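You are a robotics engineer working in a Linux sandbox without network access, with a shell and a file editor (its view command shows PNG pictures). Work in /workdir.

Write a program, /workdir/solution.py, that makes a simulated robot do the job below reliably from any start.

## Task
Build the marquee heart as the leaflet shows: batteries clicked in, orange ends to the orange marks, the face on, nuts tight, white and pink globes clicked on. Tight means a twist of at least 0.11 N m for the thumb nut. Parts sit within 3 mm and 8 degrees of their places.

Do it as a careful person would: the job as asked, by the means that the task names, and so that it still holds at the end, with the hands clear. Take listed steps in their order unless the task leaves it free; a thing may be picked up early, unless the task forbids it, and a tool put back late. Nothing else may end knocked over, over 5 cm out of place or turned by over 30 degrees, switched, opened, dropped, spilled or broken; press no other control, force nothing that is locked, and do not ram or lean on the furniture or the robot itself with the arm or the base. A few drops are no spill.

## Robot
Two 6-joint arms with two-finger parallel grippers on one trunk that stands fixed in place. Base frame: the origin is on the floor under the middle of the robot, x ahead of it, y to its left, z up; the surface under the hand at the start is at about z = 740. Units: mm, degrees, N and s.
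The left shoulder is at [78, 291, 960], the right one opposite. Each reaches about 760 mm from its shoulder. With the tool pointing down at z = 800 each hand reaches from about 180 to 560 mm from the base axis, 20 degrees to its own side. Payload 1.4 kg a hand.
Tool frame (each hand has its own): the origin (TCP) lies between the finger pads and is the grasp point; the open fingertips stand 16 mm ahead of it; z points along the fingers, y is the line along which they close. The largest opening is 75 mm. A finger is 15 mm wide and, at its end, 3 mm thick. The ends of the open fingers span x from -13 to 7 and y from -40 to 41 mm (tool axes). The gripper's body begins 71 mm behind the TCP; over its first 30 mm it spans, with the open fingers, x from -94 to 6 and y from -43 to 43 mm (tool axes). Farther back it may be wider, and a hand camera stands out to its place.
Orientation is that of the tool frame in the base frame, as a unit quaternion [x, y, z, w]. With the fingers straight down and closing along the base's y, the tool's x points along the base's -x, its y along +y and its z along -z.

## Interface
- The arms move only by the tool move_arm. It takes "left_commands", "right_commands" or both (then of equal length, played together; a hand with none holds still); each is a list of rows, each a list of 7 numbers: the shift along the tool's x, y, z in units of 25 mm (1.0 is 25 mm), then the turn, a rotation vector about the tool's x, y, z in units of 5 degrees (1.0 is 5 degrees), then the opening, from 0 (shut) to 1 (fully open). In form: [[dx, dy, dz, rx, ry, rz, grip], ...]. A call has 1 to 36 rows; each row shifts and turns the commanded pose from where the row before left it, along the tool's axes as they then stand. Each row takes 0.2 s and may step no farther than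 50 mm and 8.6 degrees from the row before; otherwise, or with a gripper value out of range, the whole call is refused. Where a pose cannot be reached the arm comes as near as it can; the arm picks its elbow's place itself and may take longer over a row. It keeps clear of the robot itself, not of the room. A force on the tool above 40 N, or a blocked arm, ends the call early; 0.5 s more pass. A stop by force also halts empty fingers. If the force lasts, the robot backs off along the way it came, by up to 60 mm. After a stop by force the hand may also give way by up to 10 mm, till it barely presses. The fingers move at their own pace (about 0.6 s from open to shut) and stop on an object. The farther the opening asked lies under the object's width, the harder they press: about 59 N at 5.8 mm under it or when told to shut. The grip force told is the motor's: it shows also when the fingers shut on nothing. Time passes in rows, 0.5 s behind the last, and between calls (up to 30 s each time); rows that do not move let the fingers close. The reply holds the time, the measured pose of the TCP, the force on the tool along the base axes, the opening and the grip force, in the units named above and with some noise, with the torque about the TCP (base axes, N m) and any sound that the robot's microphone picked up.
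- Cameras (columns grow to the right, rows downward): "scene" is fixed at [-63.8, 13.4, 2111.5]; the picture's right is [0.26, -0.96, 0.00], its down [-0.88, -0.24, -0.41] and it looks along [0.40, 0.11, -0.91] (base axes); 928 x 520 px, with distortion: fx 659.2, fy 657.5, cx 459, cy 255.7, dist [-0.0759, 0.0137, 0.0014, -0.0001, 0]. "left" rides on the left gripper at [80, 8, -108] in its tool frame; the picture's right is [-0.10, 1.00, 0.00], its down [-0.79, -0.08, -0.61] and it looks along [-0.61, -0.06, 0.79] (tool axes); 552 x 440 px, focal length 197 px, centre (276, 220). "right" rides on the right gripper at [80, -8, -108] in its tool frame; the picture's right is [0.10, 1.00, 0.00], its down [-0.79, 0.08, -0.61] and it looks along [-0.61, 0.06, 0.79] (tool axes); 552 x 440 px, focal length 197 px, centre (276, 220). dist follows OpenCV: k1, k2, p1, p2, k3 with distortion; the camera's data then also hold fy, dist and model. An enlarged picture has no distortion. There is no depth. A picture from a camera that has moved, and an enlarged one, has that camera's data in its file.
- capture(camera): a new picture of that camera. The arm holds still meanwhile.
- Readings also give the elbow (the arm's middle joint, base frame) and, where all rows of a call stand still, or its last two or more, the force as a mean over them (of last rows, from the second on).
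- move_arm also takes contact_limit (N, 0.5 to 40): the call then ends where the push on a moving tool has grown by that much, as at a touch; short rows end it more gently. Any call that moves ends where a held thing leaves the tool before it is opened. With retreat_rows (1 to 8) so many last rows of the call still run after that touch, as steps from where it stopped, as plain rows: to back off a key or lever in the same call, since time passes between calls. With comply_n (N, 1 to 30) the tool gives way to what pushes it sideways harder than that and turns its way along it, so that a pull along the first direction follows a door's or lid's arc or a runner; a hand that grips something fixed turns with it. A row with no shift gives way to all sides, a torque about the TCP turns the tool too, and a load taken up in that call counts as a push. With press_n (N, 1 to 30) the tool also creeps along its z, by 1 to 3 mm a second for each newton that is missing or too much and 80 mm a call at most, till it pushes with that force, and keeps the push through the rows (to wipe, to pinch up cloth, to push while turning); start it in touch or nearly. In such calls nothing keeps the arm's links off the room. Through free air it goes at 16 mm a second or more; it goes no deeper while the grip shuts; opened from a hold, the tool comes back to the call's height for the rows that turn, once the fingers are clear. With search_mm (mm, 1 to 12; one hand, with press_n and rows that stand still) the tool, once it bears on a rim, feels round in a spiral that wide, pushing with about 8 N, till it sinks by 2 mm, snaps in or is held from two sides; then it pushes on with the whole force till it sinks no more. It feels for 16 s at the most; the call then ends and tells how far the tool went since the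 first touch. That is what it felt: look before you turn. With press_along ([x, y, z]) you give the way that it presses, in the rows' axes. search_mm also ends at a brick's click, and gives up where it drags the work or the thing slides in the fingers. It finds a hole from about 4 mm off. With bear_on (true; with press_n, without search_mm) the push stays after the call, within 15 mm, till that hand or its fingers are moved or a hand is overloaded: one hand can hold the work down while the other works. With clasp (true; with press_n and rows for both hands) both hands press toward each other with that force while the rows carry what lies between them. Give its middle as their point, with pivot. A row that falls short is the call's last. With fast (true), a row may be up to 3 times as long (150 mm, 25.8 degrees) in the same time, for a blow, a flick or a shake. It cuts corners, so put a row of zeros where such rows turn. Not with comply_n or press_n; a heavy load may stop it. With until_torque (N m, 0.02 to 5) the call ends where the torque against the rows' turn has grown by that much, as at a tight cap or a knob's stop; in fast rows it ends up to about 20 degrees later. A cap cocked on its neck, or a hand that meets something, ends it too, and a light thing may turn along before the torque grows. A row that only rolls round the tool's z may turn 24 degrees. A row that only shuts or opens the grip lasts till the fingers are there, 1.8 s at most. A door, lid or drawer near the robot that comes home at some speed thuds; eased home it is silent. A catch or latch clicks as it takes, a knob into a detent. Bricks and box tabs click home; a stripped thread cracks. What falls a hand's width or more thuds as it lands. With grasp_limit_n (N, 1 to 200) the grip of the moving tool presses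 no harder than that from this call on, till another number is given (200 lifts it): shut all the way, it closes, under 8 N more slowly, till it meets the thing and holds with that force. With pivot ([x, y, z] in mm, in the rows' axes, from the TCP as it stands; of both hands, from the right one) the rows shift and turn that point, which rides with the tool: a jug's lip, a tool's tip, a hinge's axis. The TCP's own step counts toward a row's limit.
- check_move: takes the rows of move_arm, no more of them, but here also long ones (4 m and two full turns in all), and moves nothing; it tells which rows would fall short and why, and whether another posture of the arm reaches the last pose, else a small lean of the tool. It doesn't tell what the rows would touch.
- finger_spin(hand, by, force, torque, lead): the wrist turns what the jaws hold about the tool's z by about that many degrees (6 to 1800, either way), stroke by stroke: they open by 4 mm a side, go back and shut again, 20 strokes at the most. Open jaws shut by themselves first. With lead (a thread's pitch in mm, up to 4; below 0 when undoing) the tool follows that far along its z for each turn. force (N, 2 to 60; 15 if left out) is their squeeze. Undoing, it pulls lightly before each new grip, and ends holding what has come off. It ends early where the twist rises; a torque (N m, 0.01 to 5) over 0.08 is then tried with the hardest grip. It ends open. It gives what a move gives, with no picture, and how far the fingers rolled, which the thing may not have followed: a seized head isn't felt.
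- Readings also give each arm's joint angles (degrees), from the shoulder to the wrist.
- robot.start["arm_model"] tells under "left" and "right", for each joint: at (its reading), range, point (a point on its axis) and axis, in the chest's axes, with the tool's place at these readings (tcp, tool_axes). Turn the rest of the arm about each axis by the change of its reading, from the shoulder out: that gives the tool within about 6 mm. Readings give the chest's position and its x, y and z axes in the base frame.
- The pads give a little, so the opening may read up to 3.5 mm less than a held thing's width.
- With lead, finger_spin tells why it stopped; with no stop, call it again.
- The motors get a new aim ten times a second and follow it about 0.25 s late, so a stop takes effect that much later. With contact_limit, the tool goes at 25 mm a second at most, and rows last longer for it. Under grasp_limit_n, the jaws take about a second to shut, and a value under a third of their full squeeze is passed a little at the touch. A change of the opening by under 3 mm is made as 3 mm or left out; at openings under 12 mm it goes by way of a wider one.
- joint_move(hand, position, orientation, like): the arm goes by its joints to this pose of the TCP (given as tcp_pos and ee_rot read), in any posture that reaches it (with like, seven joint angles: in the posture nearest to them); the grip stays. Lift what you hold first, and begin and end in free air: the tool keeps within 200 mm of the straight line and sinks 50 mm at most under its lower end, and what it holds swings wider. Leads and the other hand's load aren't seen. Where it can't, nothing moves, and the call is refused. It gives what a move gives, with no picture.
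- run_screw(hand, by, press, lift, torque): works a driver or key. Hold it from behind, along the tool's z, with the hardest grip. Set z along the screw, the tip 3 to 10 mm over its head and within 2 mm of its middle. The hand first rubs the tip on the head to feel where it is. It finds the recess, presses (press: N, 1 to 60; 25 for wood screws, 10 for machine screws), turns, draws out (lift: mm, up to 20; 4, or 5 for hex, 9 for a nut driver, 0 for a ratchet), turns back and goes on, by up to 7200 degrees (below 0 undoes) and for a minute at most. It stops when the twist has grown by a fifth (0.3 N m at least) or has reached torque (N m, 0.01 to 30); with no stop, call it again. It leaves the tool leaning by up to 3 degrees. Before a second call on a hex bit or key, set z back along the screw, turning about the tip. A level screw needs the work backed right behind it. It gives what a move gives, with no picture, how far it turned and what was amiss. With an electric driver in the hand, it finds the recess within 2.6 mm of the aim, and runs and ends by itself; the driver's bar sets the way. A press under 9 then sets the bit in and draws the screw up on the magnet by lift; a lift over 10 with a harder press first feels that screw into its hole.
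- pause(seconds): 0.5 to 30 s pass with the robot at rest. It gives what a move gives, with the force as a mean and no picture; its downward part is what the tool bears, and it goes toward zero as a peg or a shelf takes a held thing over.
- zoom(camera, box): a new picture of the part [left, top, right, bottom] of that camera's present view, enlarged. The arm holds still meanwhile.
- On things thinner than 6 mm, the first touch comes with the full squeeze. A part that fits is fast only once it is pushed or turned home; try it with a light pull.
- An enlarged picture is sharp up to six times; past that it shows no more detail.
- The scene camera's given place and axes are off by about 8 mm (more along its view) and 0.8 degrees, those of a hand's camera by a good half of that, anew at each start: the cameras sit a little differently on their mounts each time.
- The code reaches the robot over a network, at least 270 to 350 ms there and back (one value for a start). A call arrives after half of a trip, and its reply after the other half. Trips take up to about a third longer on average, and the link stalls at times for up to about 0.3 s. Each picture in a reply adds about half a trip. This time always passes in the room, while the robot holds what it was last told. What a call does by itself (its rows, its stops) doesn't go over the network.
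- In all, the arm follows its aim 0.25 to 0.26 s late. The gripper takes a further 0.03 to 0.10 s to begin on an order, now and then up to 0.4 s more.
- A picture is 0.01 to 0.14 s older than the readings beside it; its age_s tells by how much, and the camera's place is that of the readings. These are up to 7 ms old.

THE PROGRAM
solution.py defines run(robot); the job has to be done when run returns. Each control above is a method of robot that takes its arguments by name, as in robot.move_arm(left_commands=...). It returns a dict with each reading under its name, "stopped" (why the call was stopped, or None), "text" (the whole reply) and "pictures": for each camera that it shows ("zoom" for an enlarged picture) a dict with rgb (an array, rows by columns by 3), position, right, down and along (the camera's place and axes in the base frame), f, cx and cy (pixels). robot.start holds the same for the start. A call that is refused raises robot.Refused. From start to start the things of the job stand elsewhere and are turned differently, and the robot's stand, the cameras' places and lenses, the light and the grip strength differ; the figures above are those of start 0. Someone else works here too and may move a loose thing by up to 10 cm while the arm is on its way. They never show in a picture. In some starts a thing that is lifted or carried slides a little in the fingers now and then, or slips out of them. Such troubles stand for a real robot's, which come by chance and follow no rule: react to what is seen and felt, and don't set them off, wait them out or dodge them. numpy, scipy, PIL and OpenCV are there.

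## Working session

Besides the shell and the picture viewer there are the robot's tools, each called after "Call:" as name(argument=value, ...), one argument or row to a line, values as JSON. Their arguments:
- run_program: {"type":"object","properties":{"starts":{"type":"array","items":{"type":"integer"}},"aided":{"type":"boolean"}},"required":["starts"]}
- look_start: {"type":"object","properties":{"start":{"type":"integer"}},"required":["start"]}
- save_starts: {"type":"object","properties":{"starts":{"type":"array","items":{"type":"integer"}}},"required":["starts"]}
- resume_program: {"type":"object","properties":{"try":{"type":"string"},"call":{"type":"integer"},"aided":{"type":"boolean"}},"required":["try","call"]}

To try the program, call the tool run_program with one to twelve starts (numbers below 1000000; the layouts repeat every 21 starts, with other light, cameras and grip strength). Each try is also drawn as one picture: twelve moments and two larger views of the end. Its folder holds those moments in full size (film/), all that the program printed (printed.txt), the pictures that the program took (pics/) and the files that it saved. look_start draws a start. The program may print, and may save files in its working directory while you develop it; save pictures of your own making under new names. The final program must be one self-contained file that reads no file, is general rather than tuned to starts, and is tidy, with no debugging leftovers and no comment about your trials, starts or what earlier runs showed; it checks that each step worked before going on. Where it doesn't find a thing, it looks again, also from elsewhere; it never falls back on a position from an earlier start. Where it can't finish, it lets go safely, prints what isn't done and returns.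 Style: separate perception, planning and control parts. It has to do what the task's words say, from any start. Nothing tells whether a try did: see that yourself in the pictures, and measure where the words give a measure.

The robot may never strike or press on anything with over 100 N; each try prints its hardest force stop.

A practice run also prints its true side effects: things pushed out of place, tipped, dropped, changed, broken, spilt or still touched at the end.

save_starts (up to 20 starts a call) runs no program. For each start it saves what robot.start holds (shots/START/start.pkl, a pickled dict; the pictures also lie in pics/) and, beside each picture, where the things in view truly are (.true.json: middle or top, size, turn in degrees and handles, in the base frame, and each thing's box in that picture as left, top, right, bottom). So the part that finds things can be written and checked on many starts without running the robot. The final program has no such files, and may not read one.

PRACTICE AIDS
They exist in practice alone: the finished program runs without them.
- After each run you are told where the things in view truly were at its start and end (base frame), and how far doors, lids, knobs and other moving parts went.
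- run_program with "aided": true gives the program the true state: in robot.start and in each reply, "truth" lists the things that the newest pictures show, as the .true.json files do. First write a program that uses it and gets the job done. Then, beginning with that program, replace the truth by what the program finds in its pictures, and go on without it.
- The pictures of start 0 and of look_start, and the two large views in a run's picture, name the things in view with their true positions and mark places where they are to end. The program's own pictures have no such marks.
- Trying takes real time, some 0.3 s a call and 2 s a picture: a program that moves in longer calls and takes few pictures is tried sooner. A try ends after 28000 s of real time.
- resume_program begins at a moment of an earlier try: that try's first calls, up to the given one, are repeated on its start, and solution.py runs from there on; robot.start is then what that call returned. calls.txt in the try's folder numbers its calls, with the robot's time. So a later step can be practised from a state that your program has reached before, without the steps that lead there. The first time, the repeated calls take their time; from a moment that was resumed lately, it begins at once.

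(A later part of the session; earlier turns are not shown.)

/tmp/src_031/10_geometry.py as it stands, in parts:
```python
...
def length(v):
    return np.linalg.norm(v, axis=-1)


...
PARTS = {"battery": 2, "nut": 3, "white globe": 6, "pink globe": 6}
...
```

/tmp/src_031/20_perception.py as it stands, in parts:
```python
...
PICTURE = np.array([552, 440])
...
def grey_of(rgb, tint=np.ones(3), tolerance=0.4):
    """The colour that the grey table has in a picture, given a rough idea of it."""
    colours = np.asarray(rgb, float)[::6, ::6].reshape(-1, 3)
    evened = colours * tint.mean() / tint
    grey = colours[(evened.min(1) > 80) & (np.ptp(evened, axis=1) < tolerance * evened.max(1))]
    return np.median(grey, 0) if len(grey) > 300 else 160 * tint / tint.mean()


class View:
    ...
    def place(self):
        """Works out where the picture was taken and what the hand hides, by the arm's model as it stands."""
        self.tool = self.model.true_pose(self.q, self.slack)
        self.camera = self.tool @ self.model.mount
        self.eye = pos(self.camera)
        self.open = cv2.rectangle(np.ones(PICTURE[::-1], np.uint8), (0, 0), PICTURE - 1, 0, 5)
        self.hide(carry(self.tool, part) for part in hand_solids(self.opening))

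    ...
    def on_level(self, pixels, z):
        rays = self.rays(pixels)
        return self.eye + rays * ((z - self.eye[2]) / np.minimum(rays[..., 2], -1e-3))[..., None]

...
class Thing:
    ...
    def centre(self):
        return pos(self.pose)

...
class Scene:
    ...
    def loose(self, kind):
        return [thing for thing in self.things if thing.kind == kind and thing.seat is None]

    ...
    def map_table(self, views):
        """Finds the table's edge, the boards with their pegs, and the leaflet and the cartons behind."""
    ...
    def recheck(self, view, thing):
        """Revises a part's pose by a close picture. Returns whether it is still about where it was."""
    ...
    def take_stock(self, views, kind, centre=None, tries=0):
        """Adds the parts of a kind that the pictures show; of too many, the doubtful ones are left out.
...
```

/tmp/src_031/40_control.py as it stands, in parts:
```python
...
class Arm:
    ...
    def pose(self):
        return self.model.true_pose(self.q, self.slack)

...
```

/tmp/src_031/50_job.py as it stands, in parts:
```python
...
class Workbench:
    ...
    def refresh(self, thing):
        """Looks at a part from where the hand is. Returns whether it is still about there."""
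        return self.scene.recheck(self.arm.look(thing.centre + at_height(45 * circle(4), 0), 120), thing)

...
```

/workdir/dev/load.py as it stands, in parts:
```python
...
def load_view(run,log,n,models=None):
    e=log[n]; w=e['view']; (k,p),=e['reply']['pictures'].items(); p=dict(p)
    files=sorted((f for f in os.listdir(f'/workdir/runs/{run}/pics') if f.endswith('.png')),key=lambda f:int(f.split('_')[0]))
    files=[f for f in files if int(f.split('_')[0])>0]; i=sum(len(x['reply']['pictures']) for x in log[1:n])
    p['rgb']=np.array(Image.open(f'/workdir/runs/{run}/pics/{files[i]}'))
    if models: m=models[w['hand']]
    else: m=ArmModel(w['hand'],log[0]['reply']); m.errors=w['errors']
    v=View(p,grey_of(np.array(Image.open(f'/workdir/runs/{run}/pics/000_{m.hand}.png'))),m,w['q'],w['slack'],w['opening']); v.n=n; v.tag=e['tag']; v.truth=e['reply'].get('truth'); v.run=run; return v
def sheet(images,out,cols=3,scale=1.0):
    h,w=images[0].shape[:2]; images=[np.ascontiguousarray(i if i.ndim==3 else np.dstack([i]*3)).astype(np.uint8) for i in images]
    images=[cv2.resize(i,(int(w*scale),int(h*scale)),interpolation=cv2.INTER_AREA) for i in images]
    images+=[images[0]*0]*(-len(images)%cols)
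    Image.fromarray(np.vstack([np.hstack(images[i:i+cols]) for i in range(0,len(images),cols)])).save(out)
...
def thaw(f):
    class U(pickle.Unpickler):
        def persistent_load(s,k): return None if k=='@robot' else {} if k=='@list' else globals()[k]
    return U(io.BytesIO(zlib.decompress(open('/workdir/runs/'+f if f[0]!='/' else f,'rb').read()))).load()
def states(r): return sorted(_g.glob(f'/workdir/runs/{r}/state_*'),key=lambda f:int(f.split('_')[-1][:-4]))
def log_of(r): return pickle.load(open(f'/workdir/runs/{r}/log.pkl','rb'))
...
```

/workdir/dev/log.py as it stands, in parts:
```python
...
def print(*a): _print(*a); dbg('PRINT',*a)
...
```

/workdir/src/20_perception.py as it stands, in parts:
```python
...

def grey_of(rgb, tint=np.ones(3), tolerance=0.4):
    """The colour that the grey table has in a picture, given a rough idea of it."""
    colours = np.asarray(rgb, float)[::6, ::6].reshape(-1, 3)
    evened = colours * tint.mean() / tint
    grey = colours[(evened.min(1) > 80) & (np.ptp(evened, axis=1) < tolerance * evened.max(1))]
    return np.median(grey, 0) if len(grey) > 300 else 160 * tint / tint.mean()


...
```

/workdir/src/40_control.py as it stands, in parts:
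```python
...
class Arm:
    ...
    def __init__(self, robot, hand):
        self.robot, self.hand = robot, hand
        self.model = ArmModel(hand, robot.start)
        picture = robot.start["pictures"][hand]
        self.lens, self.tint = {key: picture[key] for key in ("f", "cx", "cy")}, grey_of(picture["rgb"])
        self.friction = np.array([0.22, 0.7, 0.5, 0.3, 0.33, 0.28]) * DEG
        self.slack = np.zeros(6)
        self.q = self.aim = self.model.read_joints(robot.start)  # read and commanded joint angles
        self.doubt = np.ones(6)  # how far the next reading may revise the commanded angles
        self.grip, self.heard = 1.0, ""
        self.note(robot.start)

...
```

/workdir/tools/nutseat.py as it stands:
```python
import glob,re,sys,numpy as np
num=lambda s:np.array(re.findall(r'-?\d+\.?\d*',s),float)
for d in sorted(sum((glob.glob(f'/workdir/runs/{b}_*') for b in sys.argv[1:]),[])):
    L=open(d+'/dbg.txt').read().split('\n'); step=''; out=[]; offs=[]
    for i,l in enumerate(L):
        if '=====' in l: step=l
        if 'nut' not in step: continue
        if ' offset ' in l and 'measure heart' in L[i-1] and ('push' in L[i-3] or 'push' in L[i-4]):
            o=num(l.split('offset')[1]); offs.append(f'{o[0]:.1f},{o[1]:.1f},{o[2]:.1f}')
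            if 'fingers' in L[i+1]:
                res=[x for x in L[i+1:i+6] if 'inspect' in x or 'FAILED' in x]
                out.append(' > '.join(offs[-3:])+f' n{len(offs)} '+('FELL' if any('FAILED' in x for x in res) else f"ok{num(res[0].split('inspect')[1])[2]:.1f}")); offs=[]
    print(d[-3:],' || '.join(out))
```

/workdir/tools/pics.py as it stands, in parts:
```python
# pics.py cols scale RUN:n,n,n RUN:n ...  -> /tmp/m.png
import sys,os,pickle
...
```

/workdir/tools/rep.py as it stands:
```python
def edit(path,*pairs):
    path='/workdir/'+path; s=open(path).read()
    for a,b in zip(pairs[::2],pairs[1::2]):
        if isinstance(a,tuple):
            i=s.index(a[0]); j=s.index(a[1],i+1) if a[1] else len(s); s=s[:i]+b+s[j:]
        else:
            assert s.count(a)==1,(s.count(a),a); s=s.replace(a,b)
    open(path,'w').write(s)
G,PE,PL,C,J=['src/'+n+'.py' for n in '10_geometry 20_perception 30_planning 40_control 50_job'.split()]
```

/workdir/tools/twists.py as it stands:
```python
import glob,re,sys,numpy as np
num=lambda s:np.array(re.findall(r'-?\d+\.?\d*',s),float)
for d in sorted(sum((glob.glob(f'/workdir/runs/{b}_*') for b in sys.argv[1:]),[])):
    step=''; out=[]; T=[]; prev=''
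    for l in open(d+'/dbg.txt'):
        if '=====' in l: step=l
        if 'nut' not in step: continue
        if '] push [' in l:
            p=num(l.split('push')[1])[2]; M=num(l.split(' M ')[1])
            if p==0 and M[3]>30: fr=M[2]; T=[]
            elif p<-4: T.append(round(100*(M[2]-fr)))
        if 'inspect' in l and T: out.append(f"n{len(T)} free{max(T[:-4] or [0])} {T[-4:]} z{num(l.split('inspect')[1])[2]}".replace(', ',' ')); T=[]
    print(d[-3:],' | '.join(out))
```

```bash
cd /workdir && cat > dev/greys.py <<'E'
exec(open('/workdir/dev/load.py').read())
def pics(run):
    log=log_of(run); d=f'/workdir/runs/{run}/pics'
    files=sorted((f for f in os.listdir(d) if f.endswith('.png')),key=lambda f:int(f.split('_')[0])); files=[f for f in files if int(f.split('_')[0])>0]
    ns=[n for n,e in enumerate(log) if n and e['reply']['pictures']]
    return log,[(n,d+'/'+f) for n,f in zip(ns,files)]
if __name__=='__main__':
  for run in sys.argv[1:]:
    log,P=pics(run); out=[]
    tint={h:grey_of(np.array(Image.open(f'/workdir/runs/{run}/pics/000_{h}.png'))) for h in('left','right')}
    for n,f in P:
        h=log[n]['view']['hand']; rgb=np.array(Image.open(f)); c=rgb[::6,::6].reshape(-1,3).astype(float); ev=c*tint[h].mean()/tint[h]
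        g=ev[(ev.min(1)>25)&(np.ptp(ev,axis=1)<0.15*ev.max(1))]
        out.append((n,h[0],log[n]['name'][0],int(grey_of(rgb,tint[h],0.15).mean()),int(np.median(g)) if len(g) else 0,len(g)))
    print(run,{h:t.round() for h,t in tint.items()})
    print(' '.join(f'{n}{h}{k}:{a}/{b}' for n,h,k,a,b,c in out if c>1500))
E
python dev/greys.py 031_start840 | fold -w 220 | head -60
```

```text
031_start840 {'left': array([156., 141., 130.]), 'right': array([97., 96., 92.])}
5lz:155/150 6lc:170/150 8lz:175/173 9lc:158/149 11lz:163/162 12lc:159/152 14lz:134/133 15lc:150/144 17lz:141/140 18lc:161/154 20lz:158/151 21lc:141/127 24rz:160/68 25rc:95/73 27rz:160/66 28rc:94/79 30rz:94/73 31rc:90/84 
33rz:160/65 34rc:84/76 36rz:160/69 37rc:89/72 39rz:160/67 40rc:87/76 42rz:83/70 44rz:90/68 46rz:84/76 48rz:84/78 50rz:85/79 52rz:84/68 54rz:86/66 56rz:85/67 59lz:132/131 61lz:137/136 63lz:141/136 65lz:136/133 67lz:143/14
1 70lz:133/131 72lz:146/143 74lz:142/139 76lz:152/151 78lz:160/156 81lz:165/162 84rz:84/55 86rz:160/54 91lz:137/132 98lz:163/61 100lz:177/51 101lz:139/124 110lz:128/117 113lz:147/146 115lz:132/130 121lz:148/114 123lz:159
/43 124lz:125/116 132lz:127/121 135lc:154/145 137lz:145/144 142lz:143/140 145lz:135/130 147lz:149/143 149lz:138/133 153lz:124/122 154lz:132/130 157rz:160/70 159rz:160/60 164rz:160/58 166rz:85/74 171rz:85/72 174lz:124/123
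 179lz:130/117 181lz:171/140 182lz:161/156 187lz:154/149 190lz:150/145 196lz:178/169 203lz:164/156 210lz:157/150 217lz:172/164 224lz:168/158 231lz:171/162 238lz:167/159 245lz:168/159 252lz:157/150 259lz:172/164 266lz:150
/145 273lz:164/157 280lz:156/149 287lz:166/158 294lz:166/158 301lz:175/166 308lz:161/154 315lz:177/168 322lz:161/154 330lz:155/149 338lz:169/162 345lz:167/159 352lz:160/153 359lz:165/156 362lz:159/152 365lz:142/142 367lz
:136/107 372lz:133/102 375lz:142/128 380lz:149/128 383lz:137/124 389lz:154/147 396lz:163/157 403lz:150/145 410lz:164/158 417lz:160/153 424lz:154/148 431lz:156/149 438lz:168/161 445lz:163/156 452lz:158/150 461lz:160/152 4
70lz:158/151 479lz:173/166 487lz:156/147 494lz:177/169 501lz:165/158 504lz:130/123 508rz:160/67 510rz:160/58 516rz:160/60 519rz:83/64 524rz:160/61 527lz:117/110 534lz:128/116 554lz:158/151 560lz:141/136 567lz:153/145 574
lz:153/146 581lz:146/139 588lz:150/142 595lz:155/148 602lz:138/131 609lz:142/135 616lz:147/139 623lz:152/144 630lz:150/143 637lz:158/150 644lz:151/143 651lz:152/144 660lz:143/136 669lz:151/144 677lz:146/138 685lz:149/141
 688lz:133/130 691lz:140/139 693lz:144/143 700lz:147/134 702lz:139/107 707lz:143/137 709lz:138/124 715lz:141/121 717lz:143/131 722lz:124/124 724lz:150/150 729lz:170/160 731lz:162/157 732lz:141/138 740lz:153/150 741lz:149
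/146 743lz:171/170 745lz:149/148 747lz:139/138 752lz:154/146 754lz:142/109 759lz:147/142 761lz:145/126 766lz:144/118 768lz:128/113 773lz:140/140 775lz:144/144 780lz:139/129 782lz:150/141 783lz:133/128 795lz:142/137 796lz
:149/148 798lz:153/154 800lz:166/163 805lz:149/144 807lz:143/126 812lz:133/133 814lz:154/154 819lz:156/146 821lz:145/61 822lz:151/129 830lz:136/123 831lz:133/129 834rz:160/70 836rz:160/65 838rz:160/48 840rz:160/61 843lz:
167/161 844lc:171/148 846lz:176/176 847lc:155/150 849lz:161/160 850lc:157/149 852lz:163/162 853lc:158/151 855lz:161/161 856lc:160/154 858lz:142/135 859lc:157/141 862rz:160/66 863rc:94/71 865rz:83/70 866rc:97/83 868rz:94/
69 869rc:97/75 871rz:82/73 872rc:89/84 874rz:160/66 875rc:86/77 877rz:160/70 878rc:88/74 880rz:160/62 882rz:85/77 884rz:83/72 886rz:82/73 889lz:183/177 890lc:155/134 892lz:172/172 893lc:161/155 895lz:159/157 896lc:167/15
9 898lz:143/142 899lc:136/129 901lz:177/177 902lc:160/155 904lz:155/147 905lc:154/139 908rz:160/68 909rc:97/75 911rz:83/71 912rc:102/92 914rz:94/69 915rc:90/82 917rz:160/61 918rc:86/78 920rz:160/68 921rc:85/80 923rz:160/
61 924rc:87/78 926rz:160/62 928rz:84/76 930rz:82/74 932rz:160/70 935lz:155/148 936lc:168/145 938lz:164/164 939lc:167/162 941lz:160/159 942lc:161/154 944lz:146/145 945lc:151/144 947lz:159/159 948lc:155/151 950lz:157/149 9
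51lc:157/142 954rz:84/73 955rc:97/75 957rz:160/66 958rc:92/76 960rz:87/61 961rc:93/78 963rz:160/66 964rc:91/86 966rz:160/70 967rc:85/80 969rz:160/62 970rc:88/65 972rz:160/56 974rz:160/55 976rz:160/55 978rz:89/63 981lz:16
6/159 982lc:151/132 984lz:171/172 985lc:158/152 987lz:159/158 988lc:157/150 990lz:145/144 991lc:158/151 993lz:151/151 994lc:145/140 996lz:149/142 997lc:151/136 1000rz:160/68 1001rc:96/74 1003rz:160/67 1004rc:96/81 1006rz
:91/66 1007rc:95/76 1009rz:160/64 1010rc:92/73 1012rz:160/67 1013rc:85/79 1015rz:160/66 1016rc:87/76 1018rz:160/64 1020rz:160/68 1022rz:160/72 1024rz:83/71 1027lz:176/170 1028lc:167/144 1030lz:168/168 1031lc:161/155 1033
lz:152/151 1034lc:153/145 1036lz:140/139 1037lc:155/148 1039lz:154/154 1040lc:158/153 1042lz:162/155 1043lc:143/128 1046rz:160/63 1047rc:92/68 1049rz:84/72 1050rc:92/77 1052rz:88/62 1053rc:90/80 1055rz:160/66 1056rc:87/8
1 1058rz:160/66 1059rc:90/72 1061rz:160/63 1062rc:88/69 1064rz:160/48 1066rz:160/56 1068rz:160/58 1070rz:160/59 1073lz:170/165 1074lc:155/135 1076lz:166/166 1077lc:163/157 1079lz:169/168 1080lc:160/152 1082lz:141/140 108
3lc:155/147 1085lz:150/149 1086lc:153/147 1088lz:160/152 1089lc:161/145 1092rz:160/63 1093rc:96/74 1095rz:84/74 1096rc:88/71 1098rz:89/64 1099rc:93/87 1101rz:160/64 1102rc:87/80 1104rz:160/66 1105rc:85/79 1107rz:160/67 1
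108rc:87/79 1110rz:83/78 1112rz:160/54 1114rz:160/60 1116rz:160/63 1118rz:160/61 1121lz:171/166 1122lc:174/150 1124lz:169/169 1125lc:167/161 1127lz:157/156 1128lc:155/147 1130lz:139/137 1131lc:157/150 1133lz:148/147 1134
lc:165/159 1136lz:151/143 1137lc:155/139 1140rz:160/68 1141rc:96/73 1143rz:160/63 1144rc:92/76 1146rz:91/66 1147rc:90/79 1149rz:160/66 1150rc:86/79 1152rz:160/67 1153rc:86/75 1155rz:160/63 1156rc:86/76 1159lz:164/158 116
0lc:166/143 1162lz:165/166 1163lc:174/168 1165lz:155/155 1166lc:154/147 1168lz:147/146 1169lc:147/140 1171lz:163/164 1172lc:151/146 1174lz:146/139 1175lc:138/123 1178rz:160/66 1179rc:93/69 1181rz:84/74 1182rc:98/86 1184r
z:93/68 1185rc:97/74 1187rz:160/66 1188rc:86/79 1190rz:82/73 1191rc:86/76 1193rz:160/64 1194rc:88/74 1196rz:83/76 1198rz:160/60 1200rz:160/64 1202rz:160/58 1204rz:84/72
```

Call:
save_starts(
  starts=[5000,5001,5002,5003,5004,5005,5006,5007,5008,5009,5010,5011,5012,5013,5014,5015,5016,5017,5018,5019],
)

```text
shots/5000: start.pkl, pics/000_scene.true.json, pics/000_right.true.json, pics/000_left.true.json
shots/5001: start.pkl, pics/000_scene.true.json, pics/000_right.true.json, pics/000_left.true.json
shots/5002: start.pkl, pics/000_scene.true.json, pics/000_right.true.json, pics/000_left.true.json
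shots/5003: start.pkl, pics/000_scene.true.json, pics/000_right.true.json, pics/000_left.true.json
shots/5004: start.pkl, pics/000_scene.true.json, pics/000_right.true.json, pics/000_left.true.json
shots/5005: start.pkl, pics/000_scene.true.json, pics/000_right.true.json, pics/000_left.true.json
shots/5006: start.pkl, pics/000_scene.true.json, pics/000_right.true.json, pics/000_left.true.json
shots/5007: start.pkl, pics/000_scene.true.json, pics/000_right.true.json, pics/000_left.true.json
shots/5008: start.pkl, pics/000_scene.true.json, pics/000_right.true.json, pics/000_left.true.json
shots/5009: start.pkl, pics/000_scene.true.json, pics/000_right.true.json, pics/000_left.true.json
shots/5010: start.pkl, pics/000_scene.true.json, pics/000_right.true.json, pics/000_left.true.json
shots/5011: start.pkl, pics/000_scene.true.json, pics/000_right.true.json, pics/000_left.true.json
shots/5012: start.pkl, pics/000_scene.true.json, pics/000_right.true.json, pics/000_left.true.json
shots/5013: start.pkl, pics/000_scene.true.json, pics/000_right.true.json, pics/000_left.true.json
shots/5014: start.pkl, pics/000_scene.true.json, pics/000_right.true.json, pics/000_left.true.json
shots/5015: start.pkl, pics/000_scene.true.json, pics/000_right.true.json, pics/000_left.true.json
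shots/5016: start.pkl, pics/000_scene.true.json, pics/000_right.true.json, pics/000_left.true.json
shots/5017: start.pkl, pics/000_scene.true.json, pics/000_right.true.json, pics/000_left.true.json
shots/5018: start.pkl, pics/000_scene.true.json, pics/000_right.true.json, pics/000_left.true.json
shots/5019: start.pkl, pics/000_scene.true.json, pics/000_right.true.json, pics/000_left.true.json
```

Call:
save_starts(
  starts=[5020,5021,5022,5023,5024,5025,5026,5027,5028,5029,5030,5031,5032,5033,5034,5035,5036,5037,5038,5039],
)

```text
shots/5020: start.pkl, pics/000_scene.true.json, pics/000_right.true.json, pics/000_left.true.json
shots/5021: start.pkl, pics/000_scene.true.json, pics/000_right.true.json, pics/000_left.true.json
shots/5022: start.pkl, pics/000_scene.true.json, pics/000_right.true.json, pics/000_left.true.json
shots/5023: start.pkl, pics/000_scene.true.json, pics/000_right.true.json, pics/000_left.true.json
shots/5024: start.pkl, pics/000_scene.true.json, pics/000_right.true.json, pics/000_left.true.json
shots/5025: start.pkl, pics/000_scene.true.json, pics/000_right.true.json, pics/000_left.true.json
shots/5026: start.pkl, pics/000_scene.true.json, pics/000_right.true.json, pics/000_left.true.json
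shots/5027: start.pkl, pics/000_scene.true.json, pics/000_right.true.json, pics/000_left.true.json
shots/5028: start.pkl, pics/000_scene.true.json, pics/000_right.true.json, pics/000_left.true.json
shots/5029: start.pkl, pics/000_scene.true.json, pics/000_right.true.json, pics/000_left.true.json
shots/5030: start.pkl, pics/000_scene.true.json, pics/000_right.true.json, pics/000_left.true.json
shots/5031: start.pkl, pics/000_scene.true.json, pics/000_right.true.json, pics/000_left.true.json
shots/5032: start.pkl, pics/000_scene.true.json, pics/000_right.true.json, pics/000_left.true.json
shots/5033: start.pkl, pics/000_scene.true.json, pics/000_right.true.json, pics/000_left.true.json
shots/5034: start.pkl, pics/000_scene.true.json, pics/000_right.true.json, pics/000_left.true.json
shots/5035: start.pkl, pics/000_scene.true.json, pics/000_right.true.json, pics/000_left.true.json
shots/5036: start.pkl, pics/000_scene.true.json, pics/000_right.true.json, pics/000_left.true.json
shots/5037: start.pkl, pics/000_scene.true.json, pics/000_right.true.json, pics/000_left.true.json
shots/5038: start.pkl, pics/000_scene.true.json, pics/000_right.true.json, pics/000_left.true.json
shots/5039: start.pkl, pics/000_scene.true.json, pics/000_right.true.json, pics/000_left.true.json
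```

```bash
cd /workdir && cat > dev/tints.py <<'E'
exec(open('/workdir/dev/load.py').read())
F=sorted(_g.glob('/workdir/shots/*/pics/000_[lr]*t.png')+_g.glob('/workdir/runs/03*/pics/000_[lr]*t.png'))
R=[]
for f in F:
    rgb=np.array(Image.open(f).convert('RGB')); c=rgb[::6,::6].reshape(-1,3).astype(float)
    R.append((grey_of(rgb).mean(),f,grey_of(rgb),np.percentile(c.min(1),[50,70,80,90]),(rgb.max(2)>=253).mean()))
R.sort(key=lambda r:r[3][2])
print(len(R))
for r in R[:12]+R[len(R)//2:len(R)//2+3]+R[-10:]: print(r[1][9:].replace('/pics/000',''),r[2],r[3],round(r[4],3))
print(np.percentile([r[3][2] for r in R],[1,5,25,50,75,95,99]))
T=np.array([r[2]/r[2].mean() for r in R]); print(T.min(0),T.max(0))
sheet([np.array(Image.open(r[1]).convert('RGB')) for r in R[:4]+R[len(R)//2:len(R)//2+4]+R[-4:]],'/tmp/m.png',4,0.6)
E
python dev/tints.py
```

```text
176
runs/031_start840_right.png [97. 96. 92.] [62. 73. 77. 82.] 0.0
shots/5006_right.png [129. 116.  98.] [ 81.  95. 101. 115.] 0.0
runs/030_start5_right.png [134. 123. 104.] [ 89. 103. 109. 123.] 0.0
shots/5_right.png [134. 123. 104.] [ 89. 103. 109. 123.] 0.0
shots/5008_left.png [151. 139. 119.] [ 67.  94. 116. 142.] 0.0
shots/5022_right.png [138. 129. 109.] [ 92.  108.  117.  129.3] 0.0
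runs/030_start13_right.png [125. 122. 109.] [ 98. 111. 119. 126.] 0.0
runs/031_start854_left.png [123. 117. 109.] [ 83. 104. 119. 127.] 0.0
shots/13_right.png [125. 122. 109.] [ 98. 111. 119. 126.] 0.0
shots/33_left.png [144. 134. 116.] [ 80. 108. 120. 139.] 0.0
shots/5001_right.png [149. 134. 115.] [ 94. 113. 122. 132.] 0.0
shots/5020_right.png [141. 134. 116.] [ 99. 116. 122. 133.] 0.0
shots/5011_left.png [158. 147. 130.] [104. 129. 146. 164.] 0.0
shots/9_left.png [149. 142. 130.] [ 97.  129.  146.6 163. ] 0.0
runs/030_start1_left.png [171. 158. 139.] [ 97. 132. 147. 164.] 0.0
shots/5019_left.png [197.5 179.  164. ] [111. 157. 180. 198.] 0.001
runs/030_start6_left.png [177. 171. 160.] [137. 164. 181. 189.] 0.0
shots/5030_left.png [182. 168. 158.] [123. 159. 181. 203.] 0.005
shots/6_left.png [177. 171. 160.] [137. 164. 181. 189.] 0.0
runs/031_start846_left.png [165. 164. 152.] [132. 157. 182. 193.] 0.0
shots/5037_right.png [192. 185. 169.] [154. 175. 182. 194.] 0.016
shots/5038_left.png [211. 192. 171.] [131. 170. 186. 200.] 0.004
runs/031_start859_left.png [197. 185. 169.] [134. 171. 189. 205.] 0.005
shots/5009_left.png [195. 182. 168.] [123. 171. 189. 201.] 0.0
shots/15_left.png [221.5 204.  185. ] [137. 189. 216. 232.] 0.148
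[107.   119.75 135.9  146.   159.   180.25 189.  ]
[1.   0.99 0.84] [1.14 1.04 0.98]
```

View /tmp/m.png

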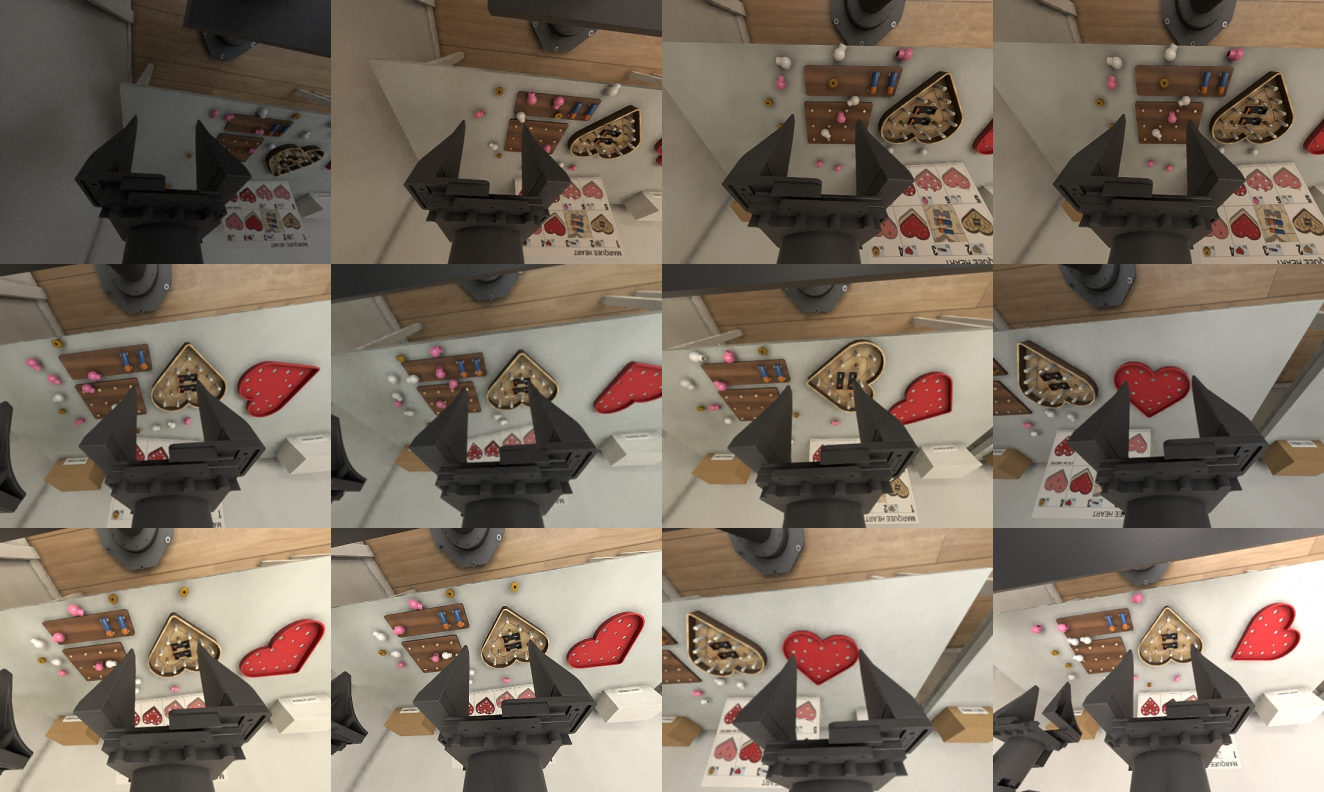

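```bash
cd /workdir && cat > dev/greys2.py <<'E'
exec(open('/workdir/dev/greys.py').read().split("if __name__")[0])
def new(rgb, usual, tolerance=0.15,thr=0.5):
    colours = np.asarray(rgb, float)[::6, ::6].reshape(-1, 3)
    evened = colours / usual
    grey = colours[(evened.min(1) > thr) & (np.ptp(evened, axis=1) < tolerance * evened.max(1))]
    return (np.median(grey, 0),1) if len(grey) > 300 else (usual,0)
for d in sorted(_g.glob('/workdir/runs/031_*')):
    run=os.path.basename(d); log,P=pics(run); S={h:np.array(Image.open(f'{d}/pics/000_{h}.png').convert('RGB')) for h in('left','right')}
    old={h:grey_of(S[h]) for h in S}; nw={h:new(S[h],np.full(3,np.percentile(S[h].min(2),80)),0.4,0.55)[0] for h in S}
    R={h:[] for h in S}
    for n,f in P[::2]:
        h=log[n]['view']['hand']; rgb=np.array(Image.open(f)); b,ok=new(rgb,nw[h]); R[h].append((grey_of(rgb,old[h],0.15).mean(),b.mean(),ok))
    for h in S:
        r=np.array(R[h]); ok=r[:,2]>0
        print(run[9:],h[0],old[h].round(),nw[h].round(),'n',len(r),'fallback',(~ok).sum(),'grey/tint',np.percentile(r[ok,1]/nw[h].mean(),[0,5,50,95,100]),'new/old',np.percentile(r[:,1]/r[:,0],[0,5,50,95,100]))
E
python dev/greys2.py
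```

```text
840 l [156. 141. 130.] [156. 140. 129.] n 138 fallback 4 grey/tint [0.87 0.93 1.09 1.21 1.25] new/old [0.89 0.98 1.   1.   1.  ]
840 r [97. 96. 92.] [79. 77. 72.] n 82 fallback 0 grey/tint [0.72 0.79 0.96 1.11 1.25] new/old [0.34 0.38 0.8  0.94 0.95]
844 l [168. 163. 153.] [169. 164. 154.] n 118 fallback 3 grey/tint [0.65 0.77 0.92 1.06 1.14] new/old [1.   1.   1.   1.01 1.02]
844 r [186. 168. 148.] [186. 168. 148.] n 42 fallback 2 grey/tint [0.67 0.78 0.9  1.08 1.22] new/old [1.   1.   1.   1.04 1.05]
845 l [161. 148. 136.] [161. 149. 136.] n 76 fallback 0 grey/tint [0.74 0.78 0.96 1.13 1.22] new/old [0.99 0.99 1.   1.   1.  ]
845 r [163. 157. 141.] [164. 157. 141.] n 85 fallback 8 grey/tint [0.69 0.74 0.85 0.96 1.06] new/old [0.96 0.96 1.   1.   1.  ]
846 l [165. 164. 152.] [170. 166. 155.] n 117 fallback 4 grey/tint [0.66 0.77 0.89 1.07 1.43] new/old [0.99 1.   1.   1.01 1.02]
846 r [145. 146. 137.] [145. 146. 137.] n 39 fallback 2 grey/tint [0.83 0.84 0.96 1.11 1.12] new/old [0.89 0.97 1.   1.   1.  ]
848 l [158. 156. 141.] [159. 157. 141.] n 68 fallback 0 grey/tint [0.65 0.7  0.85 1.   1.08] new/old [0.98 0.99 1.   1.   1.  ]
848 r [135. 135. 122.] [134. 134. 121.] n 92 fallback 3 grey/tint [0.72 0.79 0.9  1.23 1.25] new/old [0.81 0.94 0.99 1.   1.  ]
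849 l [137. 132. 122.] [136. 131. 121.] n 85 fallback 2 grey/tint [0.77 0.82 0.93 1.08 1.23] new/old [0.81 0.94 0.99 1.   1.  ]
849 r [135. 134. 124.] [135. 134. 124.] n 86 fallback 8 grey/tint [0.59 0.75 0.93 1.1  1.26] new/old [0.65 0.82 0.99 1.   1.  ]
850 l [177. 162. 149.] [178. 163. 149.] n 70 fallback 0 grey/tint [0.66 0.73 0.89 1.05 1.09] new/old [1.   1.   1.   1.   1.01]
850 r [159. 149. 137.] [159. 149. 137.] n 94 fallback 5 grey/tint [0.68 0.71 0.91 1.12 1.22] new/old [0.92 0.93 1.   1.   1.  ]
852 l [155. 146. 132.] [155. 147. 132.] n 103 fallback 2 grey/tint [0.78 0.82 0.96 1.19 1.31] new/old [0.9  0.99 1.   1.   1.  ]
852 r [154. 149. 130.] [154. 148. 130.] n 60 fallback 0 grey/tint [0.62 0.69 0.88 1.03 1.04] new/old [0.96 0.97 1.   1.   1.  ]
854 l [123. 117. 109.] [119. 113. 103.] n 97 fallback 2 grey/tint [0.76 0.89 1.04 1.23 1.48] new/old [0.7  0.89 0.99 1.   1.  ]
854 r [148. 145. 131.] [147. 144. 131.] n 58 fallback 1 grey/tint [0.63 0.66 0.82 1.03 1.23] new/old [0.88 0.94 0.99 1.   1.  ]
855 l [191. 173. 147.] [191. 174. 147.] n 88 fallback 1 grey/tint [0.71 0.76 0.85 0.98 1.11] new/old [1.   1.   1.   1.   1.07]
855 r [192. 175. 148.] [193. 175. 148.] n 80 fallback 0 grey/tint [0.73 0.8  0.9  1.07 1.29] new/old [1.   1.   1.   1.01 1.02]
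859 l [197. 185. 169.] [198. 187. 171.] n 107 fallback 4 grey/tint [0.72 0.76 0.9  1.05 1.11] new/old [1.   1.   1.   1.09 1.16]
859 r [145. 144. 132.] [145. 144. 132.] n 51 fallback 1 grey/tint [0.75 0.77 1.01 1.13 1.41] new/old [0.88 0.95 1.   1.   1.  ]
860 l [168. 160. 147.] [169. 161. 149.] n 109 fallback 4 grey/tint [0.72 0.79 0.91 1.04 1.32] new/old [1. 1. 1. 1. 1.]
860 r [157. 142. 122.] [156. 142. 121.] n 55 fallback 1 grey/tint [0.82 0.86 0.96 1.04 1.15] new/old [0.87 0.97 1.   1.   1.  ]
```

```bash
cd /workdir && python - <<'E'
import sys; sys.path.insert(0,'/workdir/tools')
from rep import *
edit(PE,'''def grey_of(rgb, tint=np.ones(3), tolerance=0.4):
    """The colour that the grey table has in a picture, given a rough idea of it."""
    colours = np.asarray(rgb, float)[::6, ::6].reshape(-1, 3)
    evened = colours * tint.mean() / tint
    grey = colours[(evened.min(1) > 80) & (np.ptp(evened, axis=1) < tolerance * evened.max(1))]
    return np.median(grey, 0) if len(grey) > 300 else 160 * tint / tint.mean()
''','''def grey_of(rgb, tint, tolerance):
    """The colour that the grey table has in a picture, given a rough idea of it."""
    colours = np.asarray(rgb, float)[::6, ::6].reshape(-1, 3)
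    evened = colours / tint
    grey = colours[(evened.min(1) > 0.52) & (np.ptp(evened, axis=1) < tolerance * evened.max(1))]
    return np.median(grey, 0) if len(grey) > 300 else 0.92 * tint


def tint_of(rgb):
    """The table's colour as a camera sees it, by its exposure and colour cast, from a wide picture."""
    return grey_of(rgb, np.full(3, np.percentile(np.min(rgb, 2), 80)), 0.4)
''')
edit(C,'grey_of(picture["rgb"])','tint_of(picture["rgb"])')
E
grep -ln "grey_of(" dev/*.py tools/*.py; sed -i "s/v=View(p,grey_of(np.array(Image.open(f'\/workdir\/runs\/{run}\/pics\/000_{m.hand}.png')))/v=View(p,tint_of(np.array(Image.open(f'\/workdir\/runs\/{run}\/pics\/000_{m.hand}.png')))/" dev/load.py; grep -n tint_of dev/load.py | cut -c1-120
cat > /tmp/t.py <<'E'
exec(open('/workdir/dev/load.py').read())
r='031_start840'; log=log_of(r); job=thaw(states(r)[-1]); sc=job.scene
import copy
for n in (834,880,926,972,1018,1064,1110,1112,1196,1198):
    v=load_view(r,log,n); c=v.on_level(PICTURE/2,752)
    t=min(sc.loose('white globe'),key=lambda t:length(t.centre-c)); t.views={}; p=t.pose.copy()
    print(n,v.grey,sc.recheck(v,t),t.centre,t.axis,round(t.quality,2)); t.pose=p
# stock from the first survey
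V=[load_view(r,log,n) for n in range(1,42) if 'view' in log[n]]
for v in V:
    v.model=[m for m in job.models if m.hand==v.model.hand][0]; v.place()
V=V[::2]+V[1::2]
job=thaw(states(r)[0]); s=job.scene; old=s.parts; s.parts=[]; s.map_table(V)
for k in PARTS: s.take_stock(V,k)
print([(t.kind[0],*t.centre.round().astype(int).tolist(),round(float(t.quality),2)) for t in old])
print([(t.kind[0],*t.centre.round().astype(int).tolist(),round(float(t.quality),2)) for t in s.parts])
E
python /tmp/t.py; grep -n "stock\|plan white" runs/031_start840/dbg.txt | head -5 | cut -c1-250
```

```text
dev/greys.py
dev/greys2.py
dev/heartdata.py
dev/load.py
dev/nutdata.py
dev/tints.py
20:    v=View(p,tint_of(np.array(Image.open(f'/workdir/runs/{run}/pics/000_{m.hand}.png'))),m,w['q'],w['slack'],w['openi
834 [74. 74. 70.] True [ 337.8  -109.06  753.38] [-0.77 -0.63  0.02] 0.94
880 [64. 64. 61.] True [480.72  28.94 753.51] [-0.16 -0.95  0.26] 0.99
926 [64. 64. 61.] True [481.23  28.58 753.69] [-0.16 -0.95  0.26] 0.98
972 [60. 60. 58.] True [ 757.02 -123.16  753.58] [ 0.75 -0.66 -0.02] 0.93
1018 [66. 67. 63.] True [480.97  28.45 753.54] [-0.16 -0.95  0.26] 1.0
1064 [51. 51. 47.] True [ 756.19 -123.66  752.86] [ 0.66 -0.74  0.15] 0.98
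1110 [79. 80. 77.] True [ 337.12 -109.12  753.7 ] [-0.78 -0.63  0.01] 0.93
1112 [56. 56. 53.] True [ 338.97 -108.73  753.14] [-0.79 -0.61 -0.  ] 1.0
1196 [78. 78. 75.] True [ 337.68 -109.11  753.28] [-0.79 -0.61 -0.  ] 0.97
1198 [63. 62. 59.] True [ 339.33 -108.99  753.46] [-0.79 -0.61 -0.  ] 1.0
[('b', 397, -25, 753, 0.87), ('b', 395, 18, 756, 0.64), ('n', 594, -295, 749, 0.91), ('n', 336, 21, 750, 0.91), ('n', 698, -59, 749, 0.88), ('w', 411, 124, 751, 0.92), ('w', 756, -123, 752, 0.89), ('w', 390, 255, 751, 0.81), ('w', 349, 187, 752, 0.8), ('w', 339, -109, 751, 0.67), ('w', 480, 28, 751, 0.61), ('p', 412, -76, 759, 1.0), ('p', 509, -180, 759, 0.93), ('p', 375, -220, 751, 0.89), ('p', 433, -300, 751, 0.84), ('p', 512, -36, 762, 0.83), ('p', 364, -271, 751, 0.82)]
[('b', 397, -25, 753, 0.92), ('b', 395, 18, 756, 0.74), ('n', 594, -295, 749, 0.95), ('n', 698, -59, 749, 0.94), ('n', 336, 21, 750, 0.89), ('w', 410, 125, 753, 0.96), ('w', 390, 255, 751, 0.85), ('w', 756, -124, 754, 0.83), ('w', 349, 187, 751, 0.81), ('w', 338, -110, 752, 0.75), ('w', 480, 28, 751, 0.66), ('p', 413, -76, 759, 0.98), ('p', 509, -180, 759, 0.96), ('p', 375, -220, 751, 0.93), ('p', 364, -271, 751, 0.82), ('p', 433, -300, 751, 0.81), ('p', 512, -36, 762, 0.79)]
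1:[81] stock [array([1., 0., 0.]), array([1., 0., 0.])] [('b', 397, -25, 753, 0.0, 0.87), ('b', 395, 18, 756, 0.0, 0.64), ('n', 594, -295, 749, 1.0, 0.91), ('n', 336, 21, 750, 1.0, 0.91), ('n', 698, -59, 749, 1.0, 0.88), ('w', 411, 124, 751, 0.1, 0.9
2:[81] plan white globe R pick [ 746.2 -124.9  761.3] ax [ 0.7   0.41 -0.59] place [ 494.  -276.9  759.5] ax [ 0.7   0.41 -0.59] rest az 0
4:[84] plan white globe R pick [ 746.5 -124.   759.4] ax [ 0.7   0.41 -0.59] place [ 494.2 -277.2  759.6] ax [ 0.7   0.41 -0.59] rest az 0
456:[689] plan white globe L pick [408.2 125.2 759.2] ax [ 0.18 -0.07 -0.98] place [416.5 164.9 761.1] ax [ 0.  0. -1.] rest az 0
458:[691] plan white globe L pick [407.4 125.4 761.7] ax [ 0.23 -0.09 -0.97] place [416.5 164.9 761.1] ax [ 0.  0. -1.] rest az 0
```

```bash
cd /workdir && grep -h FAILED runs/031_*/dbg.txt | sed 's/^\[[0-9]*\] //' | cut -c1-110 | sort | uniq -c; python tools/nutseat.py 031 2>&1 | tail -45 | cut -c1-200; python tools/twists.py 031 | tail -40 | cut -c1-200
```

```text
     14 FAILED it isn't where it was < fetch click_in persist do _do2 build run run <module> _run_code
      1 FAILED it isn't where it was < fetch screw_nut_on persist do _do2 build run run <module> _run_code
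      1 FAILED stopped in row 5 (left hand): the held thing left the tool; the commanded pose is now the measured one 
      1 FAILED white globe 4 didn't work in 8 attempts < persist do _do2 build run run <module> _run_code _run_module_
840 -0.0,0.1,5.1 n1 ok5.4 || -0.1,-0.2,4.8 n1 ok4.5 || 3.0,0.7,5.1 > -0.2,-0.2,4.5 n2 ok5.4
844 0.0,-0.2,4.9 n1 ok5.1 || 0.1,0.1,5.0 n1 ok5.0 || 0.2,0.2,4.9 n1 ok5.3
845 0.1,-0.0,4.7 n1 ok4.8 || -0.1,5.6,5.4 > 0.2,-0.4,4.5 n2 ok5.2 || 0.1,-0.1,5.2 n1 ok5.3
846 -0.2,-0.2,5.4 n1 ok5.4 || -0.1,-0.1,4.8 n1 ok5.3 || 0.1,-0.1,5.3 n1 ok5.5
848 0.0,-0.0,5.1 n1 ok5.5 || 2.6,-1.4,5.3 > 0.1,-0.1,4.8 n2 ok5.2 || 0.3,-0.2,4.6 n1 ok4.1
849 0.1,-0.0,4.8 n1 ok4.2 || -0.1,-0.0,5.1 n1 ok4.9 || 0.0,0.1,5.5 n1 ok5.6
850 0.1,0.1,4.9 n1 ok5.0 || 2.6,-0.8,5.7 > -0.0,-0.1,5.1 n2 ok5.4 || 0.2,-0.0,5.0 n1 ok4.8
852 0.4,-0.1,4.6 n1 ok4.3 || -0.2,-0.1,4.7 n1 ok5.2 || 0.1,0.1,4.7 n1 ok5.1
854 0.1,0.1,4.8 n1 ok4.9 || 0.0,-0.3,5.0 n1 ok5.4 || 0.2,0.2,4.9 n1 ok5.3
855 0.4,-0.8,5.0 n1 ok5.2 || 0.1,-0.3,4.8 n1 ok5.3 || 0.2,0.1,5.0 n1 ok5.4
859 0.0,0.1,5.1 n1 ok5.0 || -0.1,-0.2,4.7 n1 ok4.5 || 0.1,0.1,5.0 n1 ok5.4
860 0.3,0.4,4.1 n1 ok5.4 || -0.0,-0.1,5.4 n1 ok4.9 || -2.5,0.0,5.5 > 0.0,-0.0,5.1 n2 ok5.6
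840 n25 free8 [2 23 30 29] z0.1 | n22 free3 [2 22 28 26] z0.5 | n23 free18 [18 31 23 40] z0.3
844 n23 free19 [29 18 13 30] z0.0 | n20 free21 [21 26 18 28] z0.4 | n21 free18 [10 27 14 25] z-0.0
845 n20 free6 [3 16 27 26] z-0.2 | n25 free27 [24 15 7 21] z0.8 | n23 free26 [18 5 11 30] z0.4
846 n23 free19 [29 18 10 28] z0.6 | n19 free2 [17 28 24 28] z0.0 | n18 free8 [5 12 25 32] z0.5
848 n23 free18 [24 30 18 32] z0.7 | n20 free15 [17 36 12 27] z0.3 | n24 free21 [21 29 9 25] z0.8
849 n22 free1 [1 16 28 28] z-0.3 | n18 free5 [2 18 26 26] z0.5 | n22 free19 [26 17 23 31] z0.1
850 n20 free14 [24 26 15 31] z0.0 | n21 free22 [19 16 34 26] z0.3 | n23 free12 [21 15 27 33] z0.2
852 n22 free8 [2 20 32 32] z-0.0 | n18 free7 [2 16 30 31] z0.1 | n30 free19 [29 20 19 25] z0.1
854 n18 free2 [2 16 30 29] z-0.2 | n17 free8 [3 7 25 26] z-0.2 | n19 free6 [19 35 23 31] z0.1
855 n21 free9 [3 25 20 31] z-0.1 | n18 free9 [5 22 31 33] z0.5 | n17 free8 [8 5 24 31] z0.6
859 n20 free17 [20 28 12 28] z0.5 | n24 free22 [17 36 18 30] z-0.3 | n25 free27 [20 7 12 25] z0.2
860 n24 free28 [21 16 13 28] z0.8 | n20 free13 [17 18 30 36] z0.6 | n20 free9 [22 28 15 30] z0.6
```

```bash
cd /workdir; for r in 844 846 849 852 855 860; do echo "== $r"; grep -B4 -A0 "FAILED" runs/031_start$r/dbg.txt | cut -c1-210; done; for r in runs/031_*; do echo $r $(grep -c "refresh.*False" $r/dbg.txt) $(grep -c "refresh.*True" $r/dbg.txt); done
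```

```text
== 844
[1121] refresh pink globe False [ 412.  -136.   760.5] ax [-0. -1. -0.] q1.00 0 true [357.0, -117.0, 760.0] tilt 91 yaw -89.0
[1121] plan pink globe R pick [ 412.  -140.3  767.9] ax [ 0.   0.6 -0.8] place [300.6  94.2 764.8] ax [ 0.35  0.61 -0.71] rest az 1
[1123] refresh pink globe False [ 412.  -136.   760.5] ax [-0. -1. -0.] q1.00 0 true [357.0, -117.0, 760.0] tilt 91 yaw -89.0
[1125] SEARCH pink globe (array([ 412.  , -136.  ,  760.54]), 1) [[351.0, -117.0, 761.0], [253.0, -294.0, 753.0]]
[1125] FAILED it isn't where it was < fetch click_in persist do _do2 build run run <module> _run_code
== 846
[450] refresh nut True [399.5 -12.2 757.6] ax [-0.  0.  1.] q0.98 2 
[452] settle [-0.17  0.77 -0.97] [ 0.13 -0.07  0.04]
[453] fingers 0 -> 19.8 25.5
[454] STOPPED stopped in row 5 (left hand): the held thing left the tool; the commanded pose is now the measured one
[454] FAILED stopped in row 5 (left hand): the held thing left the tool; the commanded pose is now the measured one < command follow _follow2 slide take fetch screw_nut_on persist do _do2
--
[602] refresh white globe True [485.1  82.8 752.7] ax [-0.7  -0.72  0.01] q1.00 1 true [487.0, 88.0, 752.0] tilt 91 yaw -133.0
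[602] plan white globe L pick [482.8  80.5 760.6] ax [ 0.34  0.35 -0.87] place [394.  400.2 763.8] ax [ 0.65 -0.46 -0.61] rest az 1
[604] refresh white globe False [485.1  82.8 752.7] ax [-0.7  -0.72  0.01] q1.00 1 true [568.0, 85.0, 754.0] tilt 121 yaw 22.0
[606] SEARCH white globe (array([485.11,  82.8 , 752.72]), 1) [[572.0, 84.0, 754.0], [437.0, -93.0, 761.0], [545.0, -9.0, 754.0], [560.0, -73.0, 754.0], [352.0, -1.0, 762.0], [543.0, 173.0, 755.0]]
[606] FAILED it isn't where it was < fetch click_in persist do _do2 build run run <module> _run_code
== 849
[721] refresh white globe True [ 344.7 -301.2  752.7] ax [-0.76  0.59  0.26] q0.96 1 true [349.0, -304.0, 752.0] tilt 75 yaw -39.0
[721] plan white globe R pick [ 339.4 -297.2  758.1] ax [ 0.55 -0.43 -0.72] place [ 468.  -433.7  767.7] ax [-0.   -0.38 -0.92] rest az 1
[723] refresh white globe False [ 344.7 -301.2  752.7] ax [-0.76  0.59  0.26] q0.96 1 true [349.0, -304.0, 752.0] tilt 75 yaw -39.0
[767] SEARCH white globe (array([ 344.68, -301.22,  752.74]), 1) [[346.0, -301.0, 751.0], [509.0, -349.0, 751.0], [413.0, -339.0, 752.0], [613.0, 19.0, 752.0]]
[767] FAILED it isn't where it was < fetch click_in persist do _do2 build run run <module> _run_code
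== 852
[715] refresh white globe False [ 412.  -328.   752.6] ax [-0.5  -0.87 -0.  ] q0.98 0 true [447.0, -336.0, 752.0] tilt 91 yaw -20.0
[715] plan white globe R pick [ 410.3 -330.9  760.4] ax [ 0.25  0.43 -0.87] place [351.8 126.  763.8] ax [ 0.46  0.65 -0.61] rest az 1
[717] refresh white globe False [ 412.  -328.   752.6] ax [-0.5  -0.87 -0.  ] q0.98 0 true [447.0, -336.0, 752.0] tilt 91 yaw -20.0
[719] SEARCH white globe (array([ 412.  , -328.  ,  752.56]), 1) [[447.0, -207.0, 759.0], [432.0, -341.0, 752.0], [531.0, -190.0, 759.0], [481.0, -309.0, 751.0]]
[719] FAILED it isn't where it was < fetch click_in persist do _do2 build run run <module> _run_code
--
[908] ===== pink globe 1 call 908 t 1975.2
[908] plan pink globe R pick [ 576.  -172.5  767.5] ax [ 0.28  0.2  -0.94] place [ 416.  -324.8  760.5] ax [-0.   -0.26 -0.97] rest az 0
[911] refresh pink globe False [ 579.2 -170.3  759.9] ax [ 0.82  0.57 -0.05] q0.92 0 true [652.0, -171.0, 751.0] tilt 73 yaw -147.0
[913] SEARCH pink globe (array([ 579.18, -170.29,  759.89]), 1) [[642.0, -235.0, 751.0], [649.0, -298.0, 751.0], [642.0, -170.0, 751.0], [654.0, -152.0, 752.0], [317.0, -153.0, 753.0], [359.0, -240.0, 759.0]]
[913] FAILED it isn't where it was < fetch click_in persist do _do2 build run run <module> _run_code
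== 855
[704] refresh white globe False [ 360.  -328.   752.6] ax [-0.87  0.5   0.  ] q0.99 0 true [380.0, -302.0, 752.0] tilt 91 yaw 58.0
[704] plan white globe R pick [ 354.2 -324.7  757.9] ax [ 0.61 -0.35 -0.71] place [ 358.1 -332.   766.8] ax [ 0.26  0.55 -0.79] rest az 1
[706] refresh white globe False [ 360.  -328.   752.6] ax [-0.87  0.5   0.  ] q0.99 0 true [380.0, -302.0, 752.0] tilt 91 yaw 58.0
[750] SEARCH white globe (array([ 360.  , -328.  ,  752.58]), 1) [[587.0, -150.0, 752.0], [487.0, -334.0, 754.0], [393.0, -239.0, 761.0], [380.0, -308.0, 758.0]]
[750] FAILED it isn't where it was < fetch click_in persist do _do2 build run run <module> _run_code
== 860
[152] refresh nut True [577.9  19.5 748.7] ax [ 0.01 -0.    1.  ] q1.00 1 
[152] plan nut L pick [577.6  23.5 758.4] ax [ 0.02 -0.38 -0.93] place [341.7 143.7 790.6] ax [-0.22 -0.31 -0.92] last
[154] refresh nut False [577.9  19.5 748.7] ax [ 0.01 -0.    1.  ] q1.00 1 
[156] SEARCH nut (array([577.86,  19.49, 748.65]), 1) [[529.0, 93.0, 750.0], [446.0, -264.0, 749.0], [304.0, -129.0, 758.0]]
[156] FAILED it isn't where it was < fetch screw_nut_on persist do _do2 build run run <module> _run_code
runs/031_start840 9 34
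runs/031_start844 2 74
runs/031_start845 3 74
runs/031_start846 1 73
runs/031_start848 2 73
runs/031_start849 2 73
runs/031_start850 2 76
runs/031_start852 3 79
runs/031_start854 2 71
runs/031_start855 3 71
runs/031_start859 1 73
runs/031_start860 1 79
```

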